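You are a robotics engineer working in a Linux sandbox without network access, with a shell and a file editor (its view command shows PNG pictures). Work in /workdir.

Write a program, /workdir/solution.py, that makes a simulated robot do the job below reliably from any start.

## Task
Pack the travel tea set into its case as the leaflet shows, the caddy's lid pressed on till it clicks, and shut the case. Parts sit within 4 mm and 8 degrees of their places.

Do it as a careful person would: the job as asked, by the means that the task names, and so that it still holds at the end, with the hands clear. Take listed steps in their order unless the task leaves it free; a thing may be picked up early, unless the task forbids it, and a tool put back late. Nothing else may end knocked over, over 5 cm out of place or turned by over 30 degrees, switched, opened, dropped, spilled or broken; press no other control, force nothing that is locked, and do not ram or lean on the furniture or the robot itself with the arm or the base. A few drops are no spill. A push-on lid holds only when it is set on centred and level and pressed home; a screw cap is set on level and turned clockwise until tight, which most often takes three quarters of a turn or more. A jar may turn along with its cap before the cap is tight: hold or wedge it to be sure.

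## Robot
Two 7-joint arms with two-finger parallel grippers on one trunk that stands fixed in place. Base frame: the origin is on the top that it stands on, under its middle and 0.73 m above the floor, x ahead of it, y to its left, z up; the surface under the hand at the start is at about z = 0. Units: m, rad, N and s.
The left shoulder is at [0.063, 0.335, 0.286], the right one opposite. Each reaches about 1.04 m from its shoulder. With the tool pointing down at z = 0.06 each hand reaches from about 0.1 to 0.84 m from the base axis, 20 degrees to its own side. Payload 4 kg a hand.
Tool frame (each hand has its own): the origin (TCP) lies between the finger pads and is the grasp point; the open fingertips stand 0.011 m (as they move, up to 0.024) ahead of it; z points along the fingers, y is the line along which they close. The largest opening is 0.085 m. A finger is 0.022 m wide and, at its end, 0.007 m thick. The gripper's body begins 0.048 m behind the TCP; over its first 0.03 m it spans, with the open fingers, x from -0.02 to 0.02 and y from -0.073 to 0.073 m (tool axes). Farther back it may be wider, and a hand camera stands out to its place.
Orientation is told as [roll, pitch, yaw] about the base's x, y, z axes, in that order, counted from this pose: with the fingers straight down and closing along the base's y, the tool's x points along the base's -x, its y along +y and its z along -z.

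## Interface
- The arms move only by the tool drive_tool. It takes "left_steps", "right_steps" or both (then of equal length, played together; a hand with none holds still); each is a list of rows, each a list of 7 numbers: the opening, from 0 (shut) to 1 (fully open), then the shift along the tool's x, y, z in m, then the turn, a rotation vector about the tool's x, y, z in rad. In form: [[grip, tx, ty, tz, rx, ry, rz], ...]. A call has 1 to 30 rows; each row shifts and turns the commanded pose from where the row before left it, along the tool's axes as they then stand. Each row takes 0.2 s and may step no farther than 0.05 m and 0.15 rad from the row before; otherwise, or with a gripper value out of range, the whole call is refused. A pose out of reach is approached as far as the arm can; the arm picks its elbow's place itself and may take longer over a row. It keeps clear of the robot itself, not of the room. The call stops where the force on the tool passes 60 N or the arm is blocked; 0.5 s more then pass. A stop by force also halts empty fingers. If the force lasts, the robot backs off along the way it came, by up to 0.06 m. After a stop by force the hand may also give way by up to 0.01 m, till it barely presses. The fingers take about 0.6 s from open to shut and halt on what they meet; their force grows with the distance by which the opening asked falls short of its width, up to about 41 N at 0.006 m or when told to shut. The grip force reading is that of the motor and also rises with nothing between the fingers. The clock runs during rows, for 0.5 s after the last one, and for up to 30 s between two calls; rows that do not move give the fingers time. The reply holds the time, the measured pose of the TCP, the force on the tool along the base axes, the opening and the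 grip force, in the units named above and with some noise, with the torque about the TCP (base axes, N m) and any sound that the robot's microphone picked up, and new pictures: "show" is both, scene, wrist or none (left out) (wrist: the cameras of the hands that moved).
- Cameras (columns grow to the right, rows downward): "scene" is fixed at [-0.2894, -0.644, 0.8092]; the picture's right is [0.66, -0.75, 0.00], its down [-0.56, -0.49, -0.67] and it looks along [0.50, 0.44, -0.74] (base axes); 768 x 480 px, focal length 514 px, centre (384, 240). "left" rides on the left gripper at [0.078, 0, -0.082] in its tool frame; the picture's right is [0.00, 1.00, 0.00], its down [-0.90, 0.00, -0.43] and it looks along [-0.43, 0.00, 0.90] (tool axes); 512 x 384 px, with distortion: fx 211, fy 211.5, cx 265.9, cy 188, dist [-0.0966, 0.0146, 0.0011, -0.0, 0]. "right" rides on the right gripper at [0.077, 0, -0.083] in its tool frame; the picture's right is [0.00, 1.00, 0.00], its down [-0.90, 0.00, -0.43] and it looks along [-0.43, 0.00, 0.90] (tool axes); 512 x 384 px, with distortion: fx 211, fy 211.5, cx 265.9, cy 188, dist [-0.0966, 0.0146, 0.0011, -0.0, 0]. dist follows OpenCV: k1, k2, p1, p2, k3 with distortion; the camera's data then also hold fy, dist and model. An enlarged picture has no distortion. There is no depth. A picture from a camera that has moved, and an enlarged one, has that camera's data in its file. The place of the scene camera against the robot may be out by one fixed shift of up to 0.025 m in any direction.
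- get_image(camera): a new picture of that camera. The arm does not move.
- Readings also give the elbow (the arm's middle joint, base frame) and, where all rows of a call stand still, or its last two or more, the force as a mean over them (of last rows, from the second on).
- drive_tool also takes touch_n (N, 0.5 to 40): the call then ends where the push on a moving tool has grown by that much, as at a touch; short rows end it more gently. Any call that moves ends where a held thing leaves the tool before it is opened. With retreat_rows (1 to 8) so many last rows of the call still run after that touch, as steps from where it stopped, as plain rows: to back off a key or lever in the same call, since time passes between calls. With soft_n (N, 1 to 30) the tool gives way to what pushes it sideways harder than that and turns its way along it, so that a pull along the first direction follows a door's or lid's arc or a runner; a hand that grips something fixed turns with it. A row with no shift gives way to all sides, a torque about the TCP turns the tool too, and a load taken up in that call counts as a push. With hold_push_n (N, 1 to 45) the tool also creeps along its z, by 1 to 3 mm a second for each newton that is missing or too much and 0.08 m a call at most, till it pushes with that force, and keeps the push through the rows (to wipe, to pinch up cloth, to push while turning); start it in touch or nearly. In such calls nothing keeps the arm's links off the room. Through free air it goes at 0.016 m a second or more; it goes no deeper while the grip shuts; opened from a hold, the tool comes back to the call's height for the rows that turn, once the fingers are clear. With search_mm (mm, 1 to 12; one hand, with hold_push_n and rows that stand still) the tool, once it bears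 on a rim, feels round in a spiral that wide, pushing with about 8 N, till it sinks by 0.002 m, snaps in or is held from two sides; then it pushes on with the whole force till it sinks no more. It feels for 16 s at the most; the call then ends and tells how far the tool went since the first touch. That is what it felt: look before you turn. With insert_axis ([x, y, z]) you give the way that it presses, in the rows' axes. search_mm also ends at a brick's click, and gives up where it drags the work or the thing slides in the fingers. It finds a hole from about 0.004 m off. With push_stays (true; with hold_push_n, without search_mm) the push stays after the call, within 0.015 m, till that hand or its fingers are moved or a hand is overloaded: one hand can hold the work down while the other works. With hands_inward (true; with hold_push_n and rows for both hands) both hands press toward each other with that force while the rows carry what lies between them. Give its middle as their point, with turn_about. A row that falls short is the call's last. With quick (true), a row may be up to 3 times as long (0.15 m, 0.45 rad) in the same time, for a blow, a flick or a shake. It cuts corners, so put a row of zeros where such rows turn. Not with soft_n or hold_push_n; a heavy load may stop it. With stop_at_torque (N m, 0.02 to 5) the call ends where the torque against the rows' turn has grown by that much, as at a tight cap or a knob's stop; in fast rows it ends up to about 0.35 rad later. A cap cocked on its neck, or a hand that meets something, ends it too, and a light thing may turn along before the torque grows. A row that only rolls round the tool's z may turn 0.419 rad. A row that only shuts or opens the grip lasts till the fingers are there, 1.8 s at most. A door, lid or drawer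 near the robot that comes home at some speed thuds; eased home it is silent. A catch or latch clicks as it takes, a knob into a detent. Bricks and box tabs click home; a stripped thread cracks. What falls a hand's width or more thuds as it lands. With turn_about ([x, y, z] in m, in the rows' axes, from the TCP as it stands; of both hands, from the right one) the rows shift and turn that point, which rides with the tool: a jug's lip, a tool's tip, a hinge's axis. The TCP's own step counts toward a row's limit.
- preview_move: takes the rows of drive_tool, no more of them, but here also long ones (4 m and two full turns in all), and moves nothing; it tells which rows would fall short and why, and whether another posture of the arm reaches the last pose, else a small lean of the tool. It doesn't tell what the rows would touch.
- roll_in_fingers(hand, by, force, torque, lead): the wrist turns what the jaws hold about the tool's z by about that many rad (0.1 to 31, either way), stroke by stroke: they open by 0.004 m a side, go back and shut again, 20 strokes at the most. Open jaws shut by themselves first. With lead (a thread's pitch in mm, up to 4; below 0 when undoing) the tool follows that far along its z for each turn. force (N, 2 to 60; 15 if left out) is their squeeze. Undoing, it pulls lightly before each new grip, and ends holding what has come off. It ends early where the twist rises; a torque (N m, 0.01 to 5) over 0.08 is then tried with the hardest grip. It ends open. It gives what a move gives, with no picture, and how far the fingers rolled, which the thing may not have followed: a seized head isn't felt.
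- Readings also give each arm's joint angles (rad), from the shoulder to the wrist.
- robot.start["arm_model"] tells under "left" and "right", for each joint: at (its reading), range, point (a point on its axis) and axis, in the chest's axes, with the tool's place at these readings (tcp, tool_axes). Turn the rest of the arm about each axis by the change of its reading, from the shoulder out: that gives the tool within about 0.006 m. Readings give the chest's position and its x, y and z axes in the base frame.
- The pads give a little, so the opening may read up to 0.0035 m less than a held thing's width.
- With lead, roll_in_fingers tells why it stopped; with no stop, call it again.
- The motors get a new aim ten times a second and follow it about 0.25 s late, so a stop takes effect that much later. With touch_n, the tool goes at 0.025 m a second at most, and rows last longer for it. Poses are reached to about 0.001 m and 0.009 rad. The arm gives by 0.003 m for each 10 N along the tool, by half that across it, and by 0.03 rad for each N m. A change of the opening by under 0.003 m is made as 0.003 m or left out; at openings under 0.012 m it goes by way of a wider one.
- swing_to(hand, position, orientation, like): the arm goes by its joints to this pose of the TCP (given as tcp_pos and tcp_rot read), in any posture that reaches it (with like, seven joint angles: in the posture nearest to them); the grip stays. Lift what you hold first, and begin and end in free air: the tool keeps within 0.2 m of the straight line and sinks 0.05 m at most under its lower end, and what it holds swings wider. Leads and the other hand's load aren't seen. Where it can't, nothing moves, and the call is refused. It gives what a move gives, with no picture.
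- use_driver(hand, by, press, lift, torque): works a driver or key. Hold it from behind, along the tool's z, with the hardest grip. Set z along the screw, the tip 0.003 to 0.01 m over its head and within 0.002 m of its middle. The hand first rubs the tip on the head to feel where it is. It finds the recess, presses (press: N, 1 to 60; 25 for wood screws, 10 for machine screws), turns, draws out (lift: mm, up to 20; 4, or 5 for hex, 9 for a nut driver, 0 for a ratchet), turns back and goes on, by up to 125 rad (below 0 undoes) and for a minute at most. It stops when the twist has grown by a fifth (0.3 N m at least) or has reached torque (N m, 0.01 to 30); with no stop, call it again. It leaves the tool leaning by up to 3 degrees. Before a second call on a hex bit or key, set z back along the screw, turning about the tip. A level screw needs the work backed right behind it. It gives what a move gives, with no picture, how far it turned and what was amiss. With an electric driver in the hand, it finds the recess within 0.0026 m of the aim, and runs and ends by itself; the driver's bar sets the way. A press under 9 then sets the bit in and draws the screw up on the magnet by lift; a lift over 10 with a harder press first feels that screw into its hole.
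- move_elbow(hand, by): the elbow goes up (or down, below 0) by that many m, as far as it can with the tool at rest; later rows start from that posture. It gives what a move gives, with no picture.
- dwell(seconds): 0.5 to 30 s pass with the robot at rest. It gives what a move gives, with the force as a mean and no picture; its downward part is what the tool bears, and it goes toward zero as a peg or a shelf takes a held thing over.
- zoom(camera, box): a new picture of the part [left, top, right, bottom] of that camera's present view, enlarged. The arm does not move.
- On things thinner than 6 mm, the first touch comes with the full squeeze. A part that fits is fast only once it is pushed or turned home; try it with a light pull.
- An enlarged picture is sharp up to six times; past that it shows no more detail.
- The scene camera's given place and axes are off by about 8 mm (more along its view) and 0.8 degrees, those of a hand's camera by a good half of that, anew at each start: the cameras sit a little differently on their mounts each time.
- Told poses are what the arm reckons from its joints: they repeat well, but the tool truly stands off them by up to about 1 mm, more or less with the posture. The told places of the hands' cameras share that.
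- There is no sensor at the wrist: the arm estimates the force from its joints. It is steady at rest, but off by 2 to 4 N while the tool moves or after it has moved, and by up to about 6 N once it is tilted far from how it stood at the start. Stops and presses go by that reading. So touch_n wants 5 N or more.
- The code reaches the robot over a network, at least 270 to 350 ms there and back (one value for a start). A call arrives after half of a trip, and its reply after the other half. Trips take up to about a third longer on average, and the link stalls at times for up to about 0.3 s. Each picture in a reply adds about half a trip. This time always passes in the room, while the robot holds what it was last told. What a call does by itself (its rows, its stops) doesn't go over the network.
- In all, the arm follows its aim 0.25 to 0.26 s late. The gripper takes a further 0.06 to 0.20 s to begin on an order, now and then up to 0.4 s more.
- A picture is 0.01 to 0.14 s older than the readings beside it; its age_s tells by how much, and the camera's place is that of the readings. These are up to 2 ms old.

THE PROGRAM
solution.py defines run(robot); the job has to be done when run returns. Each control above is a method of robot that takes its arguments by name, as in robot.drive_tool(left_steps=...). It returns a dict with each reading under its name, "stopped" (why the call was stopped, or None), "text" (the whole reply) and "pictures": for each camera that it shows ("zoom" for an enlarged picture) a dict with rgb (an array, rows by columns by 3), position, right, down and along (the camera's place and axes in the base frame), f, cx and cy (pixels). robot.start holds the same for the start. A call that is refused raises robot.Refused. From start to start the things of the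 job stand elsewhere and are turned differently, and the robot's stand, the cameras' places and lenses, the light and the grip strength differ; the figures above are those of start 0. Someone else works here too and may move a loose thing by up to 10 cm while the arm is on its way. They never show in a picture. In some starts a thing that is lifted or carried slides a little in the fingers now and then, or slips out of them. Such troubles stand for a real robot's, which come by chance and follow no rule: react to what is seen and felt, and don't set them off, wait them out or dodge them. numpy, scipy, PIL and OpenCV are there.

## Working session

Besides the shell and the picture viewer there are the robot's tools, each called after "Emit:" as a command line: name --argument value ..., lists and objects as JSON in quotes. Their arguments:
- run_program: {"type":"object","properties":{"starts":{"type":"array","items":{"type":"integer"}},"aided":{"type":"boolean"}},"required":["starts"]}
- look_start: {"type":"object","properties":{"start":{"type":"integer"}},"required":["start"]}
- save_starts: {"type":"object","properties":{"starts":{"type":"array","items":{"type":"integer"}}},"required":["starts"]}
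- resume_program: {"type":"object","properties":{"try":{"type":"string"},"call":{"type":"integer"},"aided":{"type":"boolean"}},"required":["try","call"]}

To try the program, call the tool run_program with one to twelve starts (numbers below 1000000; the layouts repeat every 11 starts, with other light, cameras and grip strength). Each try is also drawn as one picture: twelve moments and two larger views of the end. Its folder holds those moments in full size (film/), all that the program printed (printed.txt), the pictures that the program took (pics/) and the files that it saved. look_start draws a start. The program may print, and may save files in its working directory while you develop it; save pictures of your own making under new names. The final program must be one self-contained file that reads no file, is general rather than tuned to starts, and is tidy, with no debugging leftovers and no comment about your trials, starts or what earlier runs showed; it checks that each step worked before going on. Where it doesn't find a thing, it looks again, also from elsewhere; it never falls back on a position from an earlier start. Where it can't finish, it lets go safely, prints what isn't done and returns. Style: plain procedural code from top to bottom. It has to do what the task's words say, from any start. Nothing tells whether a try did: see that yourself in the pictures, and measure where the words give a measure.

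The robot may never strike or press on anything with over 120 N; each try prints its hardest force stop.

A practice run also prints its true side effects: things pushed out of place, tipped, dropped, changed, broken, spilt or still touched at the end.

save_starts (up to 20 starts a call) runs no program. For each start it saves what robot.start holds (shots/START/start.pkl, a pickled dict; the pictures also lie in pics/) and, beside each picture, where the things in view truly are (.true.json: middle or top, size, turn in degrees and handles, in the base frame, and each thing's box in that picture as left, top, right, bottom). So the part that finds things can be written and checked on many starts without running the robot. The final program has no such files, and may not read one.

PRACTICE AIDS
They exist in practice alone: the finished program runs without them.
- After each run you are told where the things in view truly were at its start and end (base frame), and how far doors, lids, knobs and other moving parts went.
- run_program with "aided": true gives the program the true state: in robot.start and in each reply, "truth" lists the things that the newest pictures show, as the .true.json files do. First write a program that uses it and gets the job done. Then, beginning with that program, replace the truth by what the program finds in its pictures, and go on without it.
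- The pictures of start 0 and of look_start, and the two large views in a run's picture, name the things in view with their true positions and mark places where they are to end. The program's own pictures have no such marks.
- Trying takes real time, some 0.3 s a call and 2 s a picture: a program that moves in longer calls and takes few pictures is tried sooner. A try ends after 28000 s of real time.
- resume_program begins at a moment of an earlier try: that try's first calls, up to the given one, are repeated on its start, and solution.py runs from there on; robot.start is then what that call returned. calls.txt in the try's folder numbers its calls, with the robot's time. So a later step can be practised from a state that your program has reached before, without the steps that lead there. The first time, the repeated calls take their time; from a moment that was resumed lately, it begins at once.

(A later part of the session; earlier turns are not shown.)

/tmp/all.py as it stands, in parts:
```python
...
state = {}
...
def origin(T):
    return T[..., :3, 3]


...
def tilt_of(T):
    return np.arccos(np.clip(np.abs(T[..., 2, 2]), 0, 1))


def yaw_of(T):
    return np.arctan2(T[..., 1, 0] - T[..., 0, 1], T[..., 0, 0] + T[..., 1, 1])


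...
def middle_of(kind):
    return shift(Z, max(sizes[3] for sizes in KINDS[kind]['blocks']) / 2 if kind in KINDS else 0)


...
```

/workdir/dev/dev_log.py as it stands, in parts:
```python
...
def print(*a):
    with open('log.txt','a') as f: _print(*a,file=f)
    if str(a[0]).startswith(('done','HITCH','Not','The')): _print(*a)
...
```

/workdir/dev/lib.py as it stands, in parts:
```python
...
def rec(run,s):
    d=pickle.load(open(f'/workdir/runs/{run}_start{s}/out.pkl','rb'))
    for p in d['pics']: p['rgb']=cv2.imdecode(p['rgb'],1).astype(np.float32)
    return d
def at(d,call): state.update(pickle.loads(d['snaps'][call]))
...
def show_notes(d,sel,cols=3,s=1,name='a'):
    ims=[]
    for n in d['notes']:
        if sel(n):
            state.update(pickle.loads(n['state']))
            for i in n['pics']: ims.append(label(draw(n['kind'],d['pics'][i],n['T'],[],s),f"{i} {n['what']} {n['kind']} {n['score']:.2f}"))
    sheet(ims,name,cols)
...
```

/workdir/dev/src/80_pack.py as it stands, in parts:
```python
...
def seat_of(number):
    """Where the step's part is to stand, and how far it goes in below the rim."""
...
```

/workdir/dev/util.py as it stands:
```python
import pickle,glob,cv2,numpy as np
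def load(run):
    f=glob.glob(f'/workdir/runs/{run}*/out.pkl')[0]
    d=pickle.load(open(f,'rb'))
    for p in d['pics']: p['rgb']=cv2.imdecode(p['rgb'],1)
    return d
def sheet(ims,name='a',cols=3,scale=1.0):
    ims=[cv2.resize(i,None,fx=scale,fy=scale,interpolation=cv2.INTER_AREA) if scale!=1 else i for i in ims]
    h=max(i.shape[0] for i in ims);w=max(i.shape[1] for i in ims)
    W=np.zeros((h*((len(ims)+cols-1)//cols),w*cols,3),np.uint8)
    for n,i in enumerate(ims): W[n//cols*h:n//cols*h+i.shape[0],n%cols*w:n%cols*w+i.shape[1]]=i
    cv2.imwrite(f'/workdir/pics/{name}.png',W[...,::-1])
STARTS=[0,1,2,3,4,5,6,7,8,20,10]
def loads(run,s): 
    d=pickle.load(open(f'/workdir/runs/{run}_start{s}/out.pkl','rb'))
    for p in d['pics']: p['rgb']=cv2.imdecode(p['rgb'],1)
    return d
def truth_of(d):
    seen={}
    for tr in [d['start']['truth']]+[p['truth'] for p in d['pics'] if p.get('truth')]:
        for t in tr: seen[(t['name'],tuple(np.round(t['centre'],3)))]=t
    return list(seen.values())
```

```bash
cd /workdir/runs; grep -n "FETCH pot" -A24 020_start16/log.txt | head -50; echo; grep -h "UNWIND\|SWUNG TO\|REFUSED\|OFF" 020_start*/log.txt | cut -c1-220; echo; for s in 11 17 19 21 14 20; do echo "== $s"; grep -E "LOWER.*(caddy lid|scoop)|SEATED (caddy lid|scoop)|SWUNG [TF][ra]|^LID|SWING" 020_start$s/log.txt; done
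```

```text
31:FETCH pot right 2.8 8
32-UNWIND #98 1.01 5 [ 1.72  0.06  1.08  2.23 -0.08  0.81  0.13] [0.71 0.05 0.   2.21 0.   0.81 0.  ]
33-SWUNG TO (np.float64(0.2913864583368138), np.float64(0.004233936369770507)) [ 0.82  0.05  0.13  2.21 -0.01  0.81  0.02] [0.71 0.05 0.   2.21 0.   0.81 0.  ]
34-   again pot #101 pic [42] [0.5 0.5 0.8] [0.1 0.2 0.4] score 0.85 shown 1.00
35-   measure pot #104 pic [43] [0.1 0.  0.1] [-0.2 -0.1  0.1] score 0.91 shown 1.00
36-   load pot #109 pic [44] [-2.8  0.3 -1.1] [0.6 0.3 2. ] score 0.90 shown 0.99
37-   case case #110 pic [44, 45] [-0.5  0.5  0.9] [ 0.1 -0.1  0. ] score 0.81 shown 0.46
38-LOWER #116 pot drop 0.0 left 4.2 False [0.3 0.3 4.2] [ 0.4 -2.5  9.4]
39-   load pot #119 pic [46] [ 5.2 -1.1 -0. ] [ -2.7 -11.8  -2.6] score 0.82 shown 1.00
40-   case case #120 pic [46, 47] [ 0.1 -0.2 -0. ] [-0. -0.  0.] score 0.83 shown 0.51
41-LOWER #126 pot drop 0.0 left 3.9 True [0.8 0.3 3.9] [1.2 0.4 0.5]
42-LOWER #128 pot drop 0.0 left 3.6 False [ 0.1 -0.2  3.6] [-0.3 -0.7  7.6]
43-   load pot #131 pic [48] [5.2 0.8 1. ] [  2.1 -12.2  -5.6] score 0.82 shown 0.99
44-   case case #132 pic [48, 49] [ 0.3  0.1 -0.1] [0.  0.1 0. ] score 0.79 shown 0.35
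45-LOWER #138 pot drop 0.0 left 11.1 False [ 3.   1.6 11.2] [1.5 0.  1. ]
46-   load pot #141 pic [50] [ 0.5 -0.1 -0.5] [ 0.5 -0.1 -1.4] score 0.84 shown 0.98
47-   case case #142 pic [50, 51] [ 0.2  0.  -0.1] [0.1 0.  0. ] score 0.74 shown 0.28
48-LOWER #148 pot drop 0.0 left 17.0 False [ 2.3  1.1 17.1] [ 1.2  0.8 -1. ]
49-   load pot #151 pic [52] [-0.3 -0.2 -0.1] [-0.6 -0.5 -8.3] score 0.90 shown 0.98
50-HITCH #151 there is no free place for the pot
51-   load pot #152 pic [53] [ 0.   0.1 -0.1] [0.1 0.  0. ] score 0.91 shown 0.98
52-HITCH #152 there is no free place for the pot
53-   load pot #153 pic [54] [ 0.1 -0.  -0. ] [-0.  -0.1 -0. ] score 0.89 shown 0.98
54-HITCH #153 there is no free place for the pot
55-   load pot #154 pic [55] [-0.3  0.1  0.1] [ 0.2  0.3 -0. ] score 0.91 shown 0.99

SWUNG TO (np.float64(0.7473405128250764), np.float64(0.006651629978406605)) [-0.96  0.16  0.04  1.45 -0.01  1.54  0.  ] [-1.    0.16  0.    1.45  0.    1.53 -0.  ]
SWUNG TO (np.float64(0.10355682347162139), np.float64(0.0014073464102064858)) [-0.97  0.15  0.04  1.45 -0.01  1.53  0.01] [-1.    0.16  0.    1.45  0.    1.53  0.  ]
UNWIND #95 0.87 18 [ 0.12 -0.27  0.63  1.79  0.23  1.57 -0.32] [-0.75 -0.18  0.    1.77  0.06  1.54 -0.05]
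SWUNG TO (np.float64(0.7580481033453077), np.float64(0.004122232878685391)) [-0.68 -0.19  0.06  1.78  0.07  1.53 -0.07] [-0.75 -0.18  0.    1.77  0.06  1.54 -0.05]
UNWIND #221 0.89 11 [ 0.05 -0.17  0.77  1.92  0.12  1.37  0.21] [-0.84 -0.1   0.    1.9   0.01  1.37  0.36]
SWUNG TO (np.float64(0.35809659880535916), np.float64(0.004249587194143122)) [-0.82 -0.1   0.01  1.9   0.02  1.37  0.36] [-0.84 -0.1   0.    1.9   0.01  1.37  0.36]
UNWIND #328 0.88 9 [ 0.27  0.13 -0.94  2.33  0.04  0.82 -0.72] [ 1.15  0.06  0.    2.35 -0.09  0.83 -0.56]
SWUNG TO (np.float64(0.8375890016279676), np.float64(0.0075456546362474616)) [ 1.03  0.07 -0.12  2.35 -0.08  0.83 -0.58] [ 1.15  0.06  0.    2.35 -0.09  0.83 -0.56]
OFF 2.776119977200223 0.0020049788606489815 [ 0.37  0.46 -0.42  2.33  0.11  0.8  -0.34]
OFF 3.0573850432214997 0.007868106958599706 [-1.27  0.18 -0.33  1.44  0.06  1.53 -0.06]
UNWIND #563 0.82 8 [ 1.11 -0.13  0.74  2.1   0.23  1.16  0.03] [ 0.29 -0.08  0.    2.08  0.13  1.15  0.16]
SWUNG TO (np.float64(0.8423393624448657), np.float64(0.005838003260003937)) [ 0.37 -0.08  0.07  2.08  0.14  1.15  0.15] [ 0.29 -0.08  0.    2.08  0.13  1.15  0.16]
SWUNG TO (np.float64(0.41119800323755185), np.float64(0.0033137022245296557)) [-0.97  0.16  0.04  1.45 -0.01  1.54  0.01] [-1.    0.16  0.    1.45  0.    1.53 -0.  ]
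SWUNG TO (np.float64(0.7211526064579531), np.float64(0.005192660169421536)) [-0.98  0.16  0.04  1.45 -0.01  1.54  0.02] [-1.    0.16  0.    1.45  0.    1.53  0.  ]
UNWIND #46 0.82 8 [-0.17 -0.14  0.7   1.57 -0.04  1.74 -1.8 ] [-0.99 -0.09  0.    1.55 -0.12  1.75 -1.68]
SWUNG TO (np.float64(0.30205699457966795), np.float64(0.0038835527445990367)) [-0.91 -0.09  0.07  1.55 -0.11  1.74 -1.69] [-0.99 -0.09  0.    1.55 -0.12  1.75 -1.68]
OFF 2.9434592727036977 0.00697313466677103 [-0.43 -0.06  0.34  1.88  0.02  1.32 -0.13]
OFF 3.0438966682492605 0.010648330159627057 [ 1.38  0.62 -0.47  1.67  0.85  1.11  0.39]
SWUNG TO (np.float64(0.47894570415645676), np.float64(0.004570861982579227)) [-1.01  0.16 -0.01  1.45  0.    1.53 -0.  ] [-1.    0.16  0.    1.45  0.    1.53 -0.  ]
SWUNG TO (np.float64(0.283309368791495), np.float64(0.004958785123715306)) [-0.96  0.16  0.06  1.45 -0.01  1.54  0.02] [-1.    0.16  0.    1.45  0.    1.53  0.  ]
UNWIND #81 0.99 4 [ 0.49 -0.05  0.95  1.59  0.15  1.58  0.06] [-0.5  -0.01  0.    1.57  0.11  1.57  0.1 ]
SWUNG TO (np.float64(0.8147269430092076), np.float64(0.003247277697868819)) [-0.02 -0.02  0.47  1.58  0.12  1.57  0.09] [-0.5  -0.01  0.    1.57  0.11  1.57  0.1 ]
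UNWIND #98 1.01 5 [ 1.72  0.06  1.08  2.23 -0.08  0.81  0.13] [0.71 0.05 0.   2.21 0.   0.81 0.  ]
SWUNG TO (np.float64(0.2913864583368138), np.float64(0.004233936369770507)) [ 0.82  0.05  0.13  2.21 -0.01  0.81  0.02] [0.71 0.05 0.   2.21 0.   0.81 0.  ]
SWUNG TO (np.float64(0.25329642498195964), np.float64(0.0034244758445262074)) [-1.    0.16  0.01  1.45 -0.    1.54  0.01] [-1.    0.16  0.    1.45  0.    1.53 -0.  ]
SWUNG TO (np.float64(0.4089504412537501), np.float64(0.005247527053061204)) [-0.97  0.15  0.04  1.45 -0.01  1.53  0.01] [-1.    0.16  0.    1.45  0.    1.53  0.  ]
UNWIND #75 1.21 19 [ 0.32 -0.15  1.06  1.71  0.15  1.51  0.01] [-0.89 -0.04  0.    1.67  0.02  1.5   0.17]
SWUNG TO (np.float64(0.7765041138348154), np.float64(0.003542348818550977)) [-0.78 -0.04  0.1   1.68  0.03  1.5   0.17] [-0.89 -0.04  0.    1.67  0.02  1.5   0.17]
OFF 3.038456539672177 0.0030421989756668415 [ 0.74  0.88 -0.68  1.47  0.61  1.    0.14]
OFF 2.9111200573915688 0.005147565206523823 [-0.73 -0.08  0.22  1.84  0.02  1.37  0.42]
UNWIND #403 1.1 15 [ 0.58 -0.14  0.99  1.93  0.17  1.41  0.03] [-0.52 -0.06  0.    1.91  0.07  1.39  0.18]
SWUNG TO (np.float64(0.5439532511576164), np.float64(0.0013159103509497643)) [-0.38 -0.06  0.14  1.91  0.07  1.39  0.17] [-0.52 -0.06  0.    1.91  0.07  1.39  0.18]
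SWUNG TO (np.float64(0.6265132569129348), np.float64(0.0031297467640311926)) [-0.96  0.16  0.06  1.45 -0.01  1.53  0.01] [-1.    0.16  0.    1.45  0.    1.53 -0.  ]
SWUNG TO (np.float64(0.19270268521032732), np.float64(0.003869389447210671)) [-0.97  0.16  0.05  1.45 -0.01  1.54  0.02] [-1.    0.16  0.    1.45  0.    1.53  0.  ]
UNWIND #58 1.05 20 [ 0.77 -0.22  0.83  1.75  0.05  1.44 -1.04] [-0.28 -0.11  0.    1.73 -0.13  1.45 -0.8 ]
SWUNG TO (np.float64(0.6400799303724433), np.float64(0.004757017749433861)) [-0.27 -0.11  0.01  1.73 -0.13  1.44 -0.8 ] [-0.28 -0.11  0.    1.73 -0.13  1.45 -0.8 ]
OFF 7.946813466384394 0.0038085676545338053 [ 0.64  0.52  0.16  1.97  0.    0.67 -1.17]
SWUNG TO (np.float64(0.26137085810351657), np.float64(0.004687148014802611)) [-1.06  0.16 -0.07  1.45  0.02  1.53 -0.01] [-1.    0.16  0.    1.45  0.    1.53 -0.  ]
SWUNG TO (np.float64(0.2143686644749661), np.float64(0.0020410612540044393)) [-0.99  0.16  0.01  1.45  0.    1.54  0.  ] [-1.    0.16  0.    1.45  0.    1.53  0.  ]
OFF 2.903081615160278 0.0070237139480166496 [ 0.9   0.54  0.12  1.98 -0.35  0.82 -0.45]
OFF 3.709740400039172 0.01018311209781911 [ 0.28 -0.15  1.08  1.82  0.15  1.42  0.04]
UNWIND #344 1.21 19 [ 0.28 -0.15  1.08  1.82  0.15  1.42  0.04] [-0.93 -0.04  0.    1.8   0.02  1.4   0.2 ]
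SWUNG TO (np.float64(0.31622776601684693), np.float64(0.004346147494062699)) [-0.91 -0.04  0.03  1.8   0.02  1.4   0.21] [-0.93 -0.04  0.    1.8   0.02  1.4   0.2 ]
SWUNG TO (np.float64(0.7603391837310106), np.float64(0.008641682483579263)) [-0.97  0.16  0.04  1.45 -0.01  1.54  0.01] [-1.    0.16  0.    1.45  0.    1.53 -0.  ]
SWUNG TO (np.float64(0.7314272354507027), np.float64(0.005035001245853727)) [-0.99  0.16  0.02  1.45 -0.01  1.53  0.01] [-1.    0.16  0.    1.45  0.    1.53  0.  ]
OFF 2.8971819999907686 0.003936658516904234 [-0.85  0.58  0.21  2.37 -0.65  0.96  0.05]
OFF 2.8846546692833575 0.007378742262815332 [ 1.04  0.62 -0.62  1.52  0.76  0.94 -2.23]
UNWIND #411 0.9 10 [ 0.36 -0.14  0.8   1.91  0.21  1.39  0.38] [-0.54 -0.07  0.    1.88  0.12  1.38  0.51]
SWUNG TO (np.float64(0.6477929394961952), np.float64(0.004538975787755768)) [-0.44 -0.07  0.1   1.89  0.12  1.37  0.51] [-0.54 -0.07  0.    1.88  0.12  1.38  0.51]
SWUNG TO (np.float64(0.5526713471870411), np.float64(0.003160102949306374)) [-1.02  0.16 -0.02  1.45  0.    1.53  0.01] [-1.    0.16  0.    1.45  0.    1.53 -0.  ]
SWUNG TO (np.float64(0.5772269530773231), np.float64(0.0052545212987604685)) [-0.98  0.16  0.04  1.45 -0.01  1.54  0.02] [-1.    0.16  0.    1.45  0.    1.53  0.  ]

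== 11
LOWER #306 caddy lid drop 0.0 left 1.4 False [-0.1  0.5  1.4] [ 0.2 -0.7  0.9]
SEATED caddy lid [0.8 0.9 1.7] [-2.1  0.  -0. ]
SEATED caddy lid [ 0.6  0.3 -0. ] [ 2.2  0.3 -0. ]
SEATED caddy lid [ 0.6  0.3 -0. ] [ 2.2  0.3 -0. ]
LOWER #449 scoop drop 2.0 left 1.6 False [-0.4 -0.3  3.6] [-1.9 -0.9  6.1]
LOWER #459 scoop drop 2.0 left 2.2 False [-0.4 -0.8  4.2] [-3.1 -2.7  5.2]
LOWER #469 scoop drop 2.0 left 2.1 False [-0.9 -0.9  4.1] [-3.6 -3.8  5. ]
LOWER #479 scoop drop 2.0 left 2.5 False [-0.6 -1.3  4.5] [-2.9 -2.6  4.6]
LOWER #519 scoop drop 2.0 left 1.4 False [-0.2  0.1  3.4] [1.2 3.1 0.8]
SEATED scoop [-1.1 -0.   0.4] [ 0.8 -0.2  0.2]
SEATED caddy lid [0.5 0.6 0.2] [-1.9 -0.6 -0. ]
SEATED scoop [-0.5 -0.9 -0.6] [-3.7 -0.4  0.1]
SWING left 57.2 7.999999999999998
SWUNG True [-0.1  3.7  1.3] 0.0325 []
LID 2.3321060869239427
LID 0.0
== 17
LOWER #229 caddy lid drop 0.0 left 1.9 False [ 1.1 -0.   1.9] [1.3 2.6 2. ]
SEATED caddy lid [ 0.8 -0.2  2. ] [ 1.  -1.6 -0. ]
SEATED caddy lid [ 0.7 -0.   0.7] [ 0.2 -1.3 -0. ]
SEATED caddy lid [ 0.7 -0.   0.7] [ 0.2 -1.3 -0. ]
LOWER #363 scoop drop 2.0 left 0.0 False [-0.5  0.6  2. ] [ 2.   1.6 -0.2]
SEATED scoop [ 0.7 -0.2  0.4] [3.  0.9 0.2]
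SEATED caddy lid [ 0.5 -0.1  0.4] [ 0.6 -1.8  0. ]
SEATED scoop [ 0.3 -1.   0.7] [-0.9 -0.1  0.3]
SWING right 17.2 3.0000000000000004
SWUNG True [ 2.1 -0.1  3.5] 0.0318 []
LID 2.491888183463369
LID 0.13624238416082438
== 19
LOWER #263 caddy lid drop 0.0 left 1.9 False [ 0.6 -0.7  1.9] [-0.9  1.7  2.1]
SEATED caddy lid [-0.7 -0.5  2.2] [ 1.1 -0.7  0. ]
SEATED caddy lid [ 0.2 -0.6  0.9] [ 1.8 -0.9 -0. ]
SEATED caddy lid [ 0.2 -0.6  0.9] [ 1.8 -0.9 -0. ]
LOWER #396 scoop drop 1.0 left 5.0 False [0.2 1.1 6.1] [-1.7  2.9  8.9]
LOWER #406 scoop drop 1.0 left 4.8 True [0.7 0.6 6.1] [-0.6  1.2 -1.2]
LOWER #416 scoop drop 2.0 left 4.8 False [-0.2  0.5  7. ] [-1.3  2.   6.5]
LOWER #426 scoop drop 2.0 left 4.2 True [-0.2  1.7  6.6] [-0.1  1.  -0.5]
LOWER #457 scoop drop 1.0 left -0.1 False [-0.4 -0.1  0.9] [ 0.1 -0.3 -0.8]
SEATED scoop [-0.5  0.1 -0.2] [-2.1 -0.4 -0.1]
SEATED caddy lid [-0.3  0.5 -2.4] [-1.1 -2.7 -0. ]
SEATED scoop [-1.2  1.   2.4] [-1.6 -1.3  0.3]
SWING right 54.9 7.999999999999998
SWUNG True [ 0.2 -1.  -2.4] 0.0323 []
LID 2.1472306715488476
LID 1.5432818984949699
== 21
LOWER #236 caddy lid drop 0.0 left 1.7 False [0.2 0.3 1.7] [-0.1 -1.9  6.3]
SEATED caddy lid [ 1.2 -0.3  1. ] [-0.7  3.1  0. ]
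SEATED caddy lid [0.3 0.2 0.4] [ 0.9 -2.4 -0. ]
SEATED caddy lid [0.3 0.2 0.4] [ 0.9 -2.4 -0. ]
LOWER #363 scoop drop 1.0 left 0.3 False [0.  0.3 1.2] [ 0.2 -0.4 -0.8]
SEATED scoop [-1.7  0.1  1.4] [ 3.2  0.3 -0.4]
SEATED caddy lid [1.  0.8 0.6] [-0.8  0.1 -0. ]
SEATED scoop [-0.9  0.5 -0.6] [ 3.2  0.6 -0.5]
SWING left 23.9 3.0000000000000004
SWUNG True [-1.7  3.7  6.2] 0.0319 []
LID 2.5219941083170916
LID 0.0364635224195527
== 14
LOWER #256 caddy lid drop 0.0 left 1.5 False [-0.8 -0.5  1.5] [ 1.8 -1.1  4.6]
SEATED caddy lid [-1.3 -1.6  0.7] [-1.4 -1.4 -0. ]
SEATED caddy lid [-0.6 -1.  -0.2] [ 1.1  2.3 -0. ]
SEATED caddy lid [-0.6 -1.  -0.2] [ 1.1  2.3 -0. ]
LOWER #398 scoop drop 2.0 left 0.6 False [-0.4  0.3  2.6] [ 0.8 -1.1  4.8]
SEATED scoop [-0.6  1.2  0.4] [ 2.9 -0.  -0.2]
SEATED caddy lid [-1.2 -0.6  1.1] [ 0.7 -0.3 -0. ]
SEATED scoop [-0.7 -0.2  0.5] [-0.1 -0.5 -0.2]
SWING left 26.3 3.0000000000000004
SWUNG True [1.5 2.7 8.5] 0.0323 []
LID 2.403604345671157
LID 0.0
== 20
LOWER #225 caddy lid drop 0.0 left 1.9 False [ 0.4 -0.2  1.9] [0.1 0.1 3.6]
SEATED caddy lid [0.4 0.4 1.1] [-3.2 -0.3  0. ]
SEATED caddy lid [ 0.9 -0.3  0.6] [ 2.2  0.2 -0. ]
SEATED caddy lid [ 0.9 -0.3  0.6] [ 2.2  0.2 -0. ]
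LOWER #366 scoop drop 2.0 left 0.1 False [0.8 0.3 2.1] [ 1.   1.6 -1.7]
SEATED scoop [-1.7  0.5  0.1] [ 2.7 -0.5 -0.2]
SEATED caddy lid [ 1.4 -0.5 -2.9] [ 0.2 -0.3  0. ]
SEATED scoop [-0.5  0.6  0.4] [-0.9 -0.3 -0.1]
SWING left 18.8 3.0000000000000004
SWUNG True [-0.1 -1.2  4.9] 0.032 []
LID 2.4063109989164615
LID 0.0
```

```bash
cd /workdir/runs; grep -n "HITCH" -B9 -A7 020_start11/log.txt | cut -c1-200; echo; grep -n "HITCH" -B6 -A5 020_start21/log.txt | cut -c1-200; echo; grep -n "HITCH" -B6 -A5 020_start14/log.txt | cut -c1-200;  echo; grep -n "HITCH #117" -B6 -A9 020_start31/log.txt | cut -c1-200
```

```text
72-   measure pitcher #202 pic [72] [-0.2 -0.4 -0.4] [0.1 0.1 0.2] score 0.75 shown 1.00
73-   load pitcher #206 pic [73] [0.2 0.6 0.3] [-0.2  0.  -0.2] score 0.73 shown 0.98
74-ASIDE 3.8 [  80. -120.    0.]
75-   load pitcher #210 pic [74] [ 1.2 -0.4 -0.3] [ 0.2 -0.1  0.5] score 0.67 shown 0.99
76-UNWIND #221 0.89 11 [ 0.05 -0.17  0.77  1.92  0.12  1.37  0.21] [-0.84 -0.1   0.    1.9   0.01  1.37  0.36]
77-SWUNG TO (np.float64(0.35809659880535916), np.float64(0.004249587194143122)) [-0.82 -0.1   0.01  1.9   0.02  1.37  0.36] [-0.84 -0.1   0.    1.9   0.01  1.37  0.36]
78-FETCH pitcher left 2.8 8
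79-   again pitcher #229 pic [75] [-1.1 -0.3 -0. ] [ 0.1 -0.  -0.1] score 0.67 shown 1.00
80-   measure pitcher #232 pic [76] [ 0.  -1.9  0.9] [-0.7 -0.4 -0.3] score 0.11 shown 1.00
81:HITCH #233 the pitcher could not be gripped
82-VIEW left [ 73. -84. 359.] [  80. -120.   30.] 35 ['pitcher']
83-   found? pitcher #236 pic [78] [  81.3 -173.6   -0.1] [ 0.1  0.  75.4] score 0.64 shown 0.59
84-FETCH pitcher left 2.1 8
85-   again pitcher #238 pic [79] [-0.   0.2  0.1] [ 0.1 -0.1  0.2] score 0.69 shown 1.00
86-   measure pitcher #241 pic [80] [ 0.  -0.2 -0.2] [-0.1 -0.  -0.1] score 0.67 shown 1.00
87-   load pitcher #246 pic [81] [-0.5 -0.6  0.8] [-0.   0.2 -0.8] score 0.86 shown 0.98
88-   case case #247 pic [81, 82] [ 1.6 -1.   0.2] [ 0.2 -0.   0.1] score 0.90 shown 0.70

29-LOWER #114 pot drop 0.0 left 1.3 False [ 0.1 -0.2  1.3] [-0.3  0.5  0.3]
30-   measure pot #118 pic [43] [-0.1  0.8  0.3] [-0.2 -0.4  0.1] score 0.89 shown 0.87
31-SEATED pot [-0.2  0.9  0.3] [-0.2 -0.4  0.1]
32-FETCH infuser right 4.5 0
33-   again infuser #122 pic [44] [-0.1 -0.9 -0.5] [-0.1  0.1 -0. ] score 0.87 shown 1.00
34-   measure infuser #125 pic [45] [ 1.  -1.6  0.5] [ 1.3 -1.5 -0. ] score 0.26 shown 1.00
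35:HITCH #126 the infuser could not be gripped
36-VIEW right [450.  38. 362.] [440. 160.  30.] 52 ['infuser']
37-   found? infuser #129 pic [47] [364.7 175.1   8.4] [ 0.4  0.3 -0. ] score 0.77 shown 0.70
38-FETCH infuser right 4.5 1
39-   again infuser #131 pic [48] [ 0.3 -1.2 -0.6] [-0.3 -0.2  0. ] score 0.85 shown 1.00
40-   measure infuser #134 pic [49] [-0.1 -0.1 -0.2] [ 0.1 -0.   0.1] score 0.92 shown 1.00

1-SWUNG TO (np.float64(0.41119800323755185), np.float64(0.0033137022245296557)) [-0.97  0.16  0.04  1.45 -0.01  1.54  0.01] [-1.    0.16  0.    1.45  0.    1.53 -0.  ]
2-SWUNG TO (np.float64(0.7211526064579531), np.float64(0.005192660169421536)) [-0.98  0.16  0.04  1.45 -0.01  1.54  0.02] [-1.    0.16  0.    1.45  0.    1.53  0.  ]
3-   locate leaflet #12 pic [1] [463.3  32.1   5.2] [ -1.    0.1 -87.3] score 0.80 shown 1.00
4-   locate case #20 pic [3] [ 258.3 -240.4    5.8] [ -0.6   0.  -88.4] score 0.78 shown 1.00
5-CAL right 5 [-3.8  2.8 -2.9 -0.  -0.7  4.8  5.7 -8.6  2.7] 0.55
6:HITCH #35 the case is not where it was
7-   locate case #39 pic [10] [ 265.4 -239.6    6. ] [ -0.4  -0.2 -88.2] score 0.78 shown 1.00
8-UNWIND #46 0.82 8 [-0.17 -0.14  0.7   1.57 -0.04  1.74 -1.8 ] [-0.99 -0.09  0.    1.55 -0.12  1.75 -1.68]
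9-SWUNG TO (np.float64(0.30205699457966795), np.float64(0.0038835527445990367)) [-0.91 -0.09  0.07  1.55 -0.11  1.74 -1.69] [-0.99 -0.09  0.    1.55 -0.12  1.75 -1.68]
10-CAL right 5 [-3.5 -4.1 -7.7  0.2 -0.9  5.4  6.  -9.   4.9] 0.78
11-CAL left 5 [  0.4   1.7   4.9   4.3   3.7   1.6  -9.  -10.4  -6.2] 0.84

30-LOWER #102 pot drop 0.0 left 0.1 False [0.1 0.1 0.1] [0.4 0.4 0.9]
31-   measure pot #106 pic [42] [-0.1  0.1 -0.1] [-0.3  0.1 -0.2] score 0.85 shown 0.88
32-SEATED pot [-0.1  0.2 -0.1] [-0.3  0.1 -0.2]
33-FETCH infuser left 4.6 27
34-   again infuser #110 pic [43] [-0.8 -1.5  2.3] [ 0.3 -0.  -0. ] score 0.87 shown 1.00
35-   measure infuser #113 pic [44] [-0.1  0.1 -0. ] [-0.   0.1 -0. ] score 0.89 shown 1.00
36:HITCH #117 a part slipped out of the fingers
37-VIEW left [408. 311. 430.] [440. 240.  30.] 63 ['infuser']
38-   found? pitcher #120 pic [46] [584.6 208.2  39.5] [-128.4   -8.6  113.7] score 0.74 shown 0.57
39-   found? pitcher #121 pic [47] [484.8 226.1  80.3] [-75.9 163.1   4.7] score 0.48 shown 0.55
40-   found? infuser #122 pic [48] [471.3 274.6  13.3] [41.3 72.5  0.4] score 0.63 shown 0.51
41-HITCH #122 there is no way to take the infuser
42-HITCH #122 there is no way to take the infuser
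43-HITCH #122 there is no way to take the infuser
44-HITCH #122 there is no way to take the infuser
45-HITCH #122 there is no way to take the infuser
```

```bash
cd /workdir/dev; python - <<'E'
from lib import *
d=rec('020',16)
for n in d['notes']:
    if n['kind']=='pot' and n['pics'][0]>=42 and n['pics'][0]<=52:
        p=d['pics'][n['pics'][0]];t=[t for t in p['truth'] if t['name']=='little clay pot'][0];c=[t for t in p['truth'] if t['name']=='travel tea case']
        print(n['pics'][0],n['what'],origin(n['T']@middle_of('pot')),np.degrees([tilt_of(n['T']),yaw_of(n['T'])]),'truth',np.array(t['centre'])*1e3,t.get('tilt'),t.get('yaw'),[(x['centre'],x['yaw']) for x in c])
at(d,110);print(origin(state['case']),np.degrees(yaw_of(state['case'])), origin(seat_of(0)[0]))
show_notes(d,lambda n:n['pics'][0] in(43,44,46,52) and n['kind']=='pot',cols=2,s=1.3)
E
sed -n '/^#113 /,/^#119 /p' ../runs/020_start16/texts.txt | grep -v "joint\|elbow"; sed -n '/^#113 /,/^#118 /p' ../runs/020_start31/texts.txt | grep -v "joint\|elbow"
```

```text
42 again [213.89  24.57  32.03] [  0.29 -71.41] truth [214.  24.  32.] 0 -71.0 [([0.253, -0.17, 0.015], -179.0)]
43 measure [214.    24.57  32.18] [  0.12 -71.28] truth [214.  24.  32.] 0 -71.0 [([0.253, -0.17, 0.015], -179.0)]
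44 load [ 327.9  -194.81   63.64] [   0.9 -177. ] truth [ 326. -194.   63.] 1 168.0 [([0.253, -0.17, 0.015], -179.0)]
46 load [ 325.41 -195.34   65.48] [ 11.98 178.66] truth [ 324. -194.   65.] 12 164.0 [([0.253, -0.17, 0.015], -179.0)]
48 load [ 326.06 -194.6    66.3 ] [ 12.47 175.64] truth [ 324. -194.   66.] 13 166.0 [([0.252, -0.17, 0.015], -179.0)]
50 load [ 330.81 -191.53   76.42] [  1.31 179.78] truth [ 329. -191.   76.] 1 172.0 [([0.252, -0.17, 0.015], -179.0)]
52 load [ 333.07 -190.5    93.26] [  1.53 172.65] truth [ 331. -190.   93.] 1 173.0 [([0.252, -0.17, 0.015], -179.0)]
[ 252.93 -170.01    0.88] -178.81081964802817 [ 325.78 -194.88    8.81]
#113 drive_tool {"right_steps": 1}
time_s: 242.3
right_tcp_pos: [0.3238, -0.195, 0.0751]
right_tcp_rot: [-0.007, -0.141, 3.126]
right_wrist_force: [-0.1, 1.0, -0.2]
right_moment: [-0.31, 0.06, 0.14]
right_opening: 0.0564
right_finger_force: 20.3
#114 drive_tool {"right_steps": 1}
time_s: 243.4
right_tcp_pos: [0.3238, -0.195, 0.0726]
right_tcp_rot: [-0.007, -0.141, 3.126]
right_wrist_force: [0.3, 1.3, 1.1]
right_moment: [-0.25, 0.08, 0.04]
right_opening: 0.0564
right_finger_force: 19.8
#115 drive_tool {"right_steps": 1}
time_s: 244.5
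right_tcp_pos: [0.3234, -0.1949, 0.07]
right_tcp_rot: [-0.007, -0.141, 3.126]
right_wrist_force: [0.9, -0.5, 1.0]
right_moment: [-0.1, 0.21, 0.1]
right_opening: 0.0564
right_finger_force: 20.0
#116 drive_tool {"right_steps": 9, "touch_n": 12}
time_s: 247.1
right_tcp_pos: [0.3239, -0.1946, 0.0538]
right_tcp_rot: [-0.007, -0.141, 3.126]
right_wrist_force: [0.4, -2.5, 9.4]
right_moment: [-0.32, 0.12, 0.25]
right_opening: 0.0564
right_finger_force: 19.5
#117 drive_tool {"right_steps": 6}
time_s: 249.2
right_tcp_pos: [0.3229, -0.1946, 0.0792]
right_tcp_rot: [-0.007, -0.141, 3.126]
right_wrist_force: [-0.4, -0.3, -0.1]
right_moment: [-0.2, -0.03, 0.05]
right_opening: 0.0564
right_finger_force: 19.8
#118 drive_tool {"right_steps": 1}
time_s: 250.3
right_tcp_pos: [0.3235, -0.1953, 0.0833]
right_tcp_rot: [-0.007, -0.141, 3.126]
right_wrist_force: [-1.3, 1.1, -1.1]
right_moment: [-0.37, -0.12, 0.12]
right_opening: 0.0564
right_finger_force: 19.3
#119 zoom {"camera": "right", "box": [157.58984902020597, 109.42716600453963, 398.7115186365314, 290.2684182167837]}
#113 zoom {"camera": "left", "box": [203.67761121231868, 178.16711193790735, 317.848016462359, 263.7949158754376]}
4.40 times; it has an f, cx and cy of its own
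#114 drive_tool {"left_steps": 1}
time_s: 231.9
left_tcp_pos: [0.4712, 0.3397, 0.049]
left_tcp_rot: [-0.047, -0.471, -2.145]
left_wrist_force: [-0.4, 0.6, 1.3]
left_mean force: [-0.8, 0.72, 1.74]
left_moment: [-0.15, -0.09, -0.09]
left_opening: 0.0412
left_finger_force: 26.9
#115 drive_tool {"left_steps": 2}
time_s: 233.1
left_tcp_pos: [0.4711, 0.3398, 0.0527]
left_tcp_rot: [-0.047, -0.471, -2.145]
left_wrist_force: [-0.4, -0.6, 0.4]
left_moment: [-0.09, -0.15, -0.12]
left_opening: 0.0412
left_finger_force: 26.9
#116 drive_tool {"left_steps": 5}
time_s: 234.9
left_tcp_pos: [0.4912, 0.3647, 0.0879]
left_tcp_rot: [-0.049, -0.473, -2.145]
left_wrist_force: [-1.4, 0.8, -1.1]
left_moment: [-0.21, -0.11, 0.06]
left_opening: 0.0412
left_finger_force: 27.1
#117 drive_tool {"left_steps": 11}
time_s: 237.4
left_tcp_pos: [0.4309, 0.2223, 0.0991]
left_tcp_rot: [-0.028, -0.306, -2.878]
left_wrist_force: [-0.2, -0.3, 1.3]
left_moment: [0.13, 0.01, -0.08]
left_opening: 0.0
left_finger_force: 21.5
stopped in row 8 (left hand): the held thing left the tool; the commanded pose is now the measured one
#118 drive_tool {"left_steps": 10}
```

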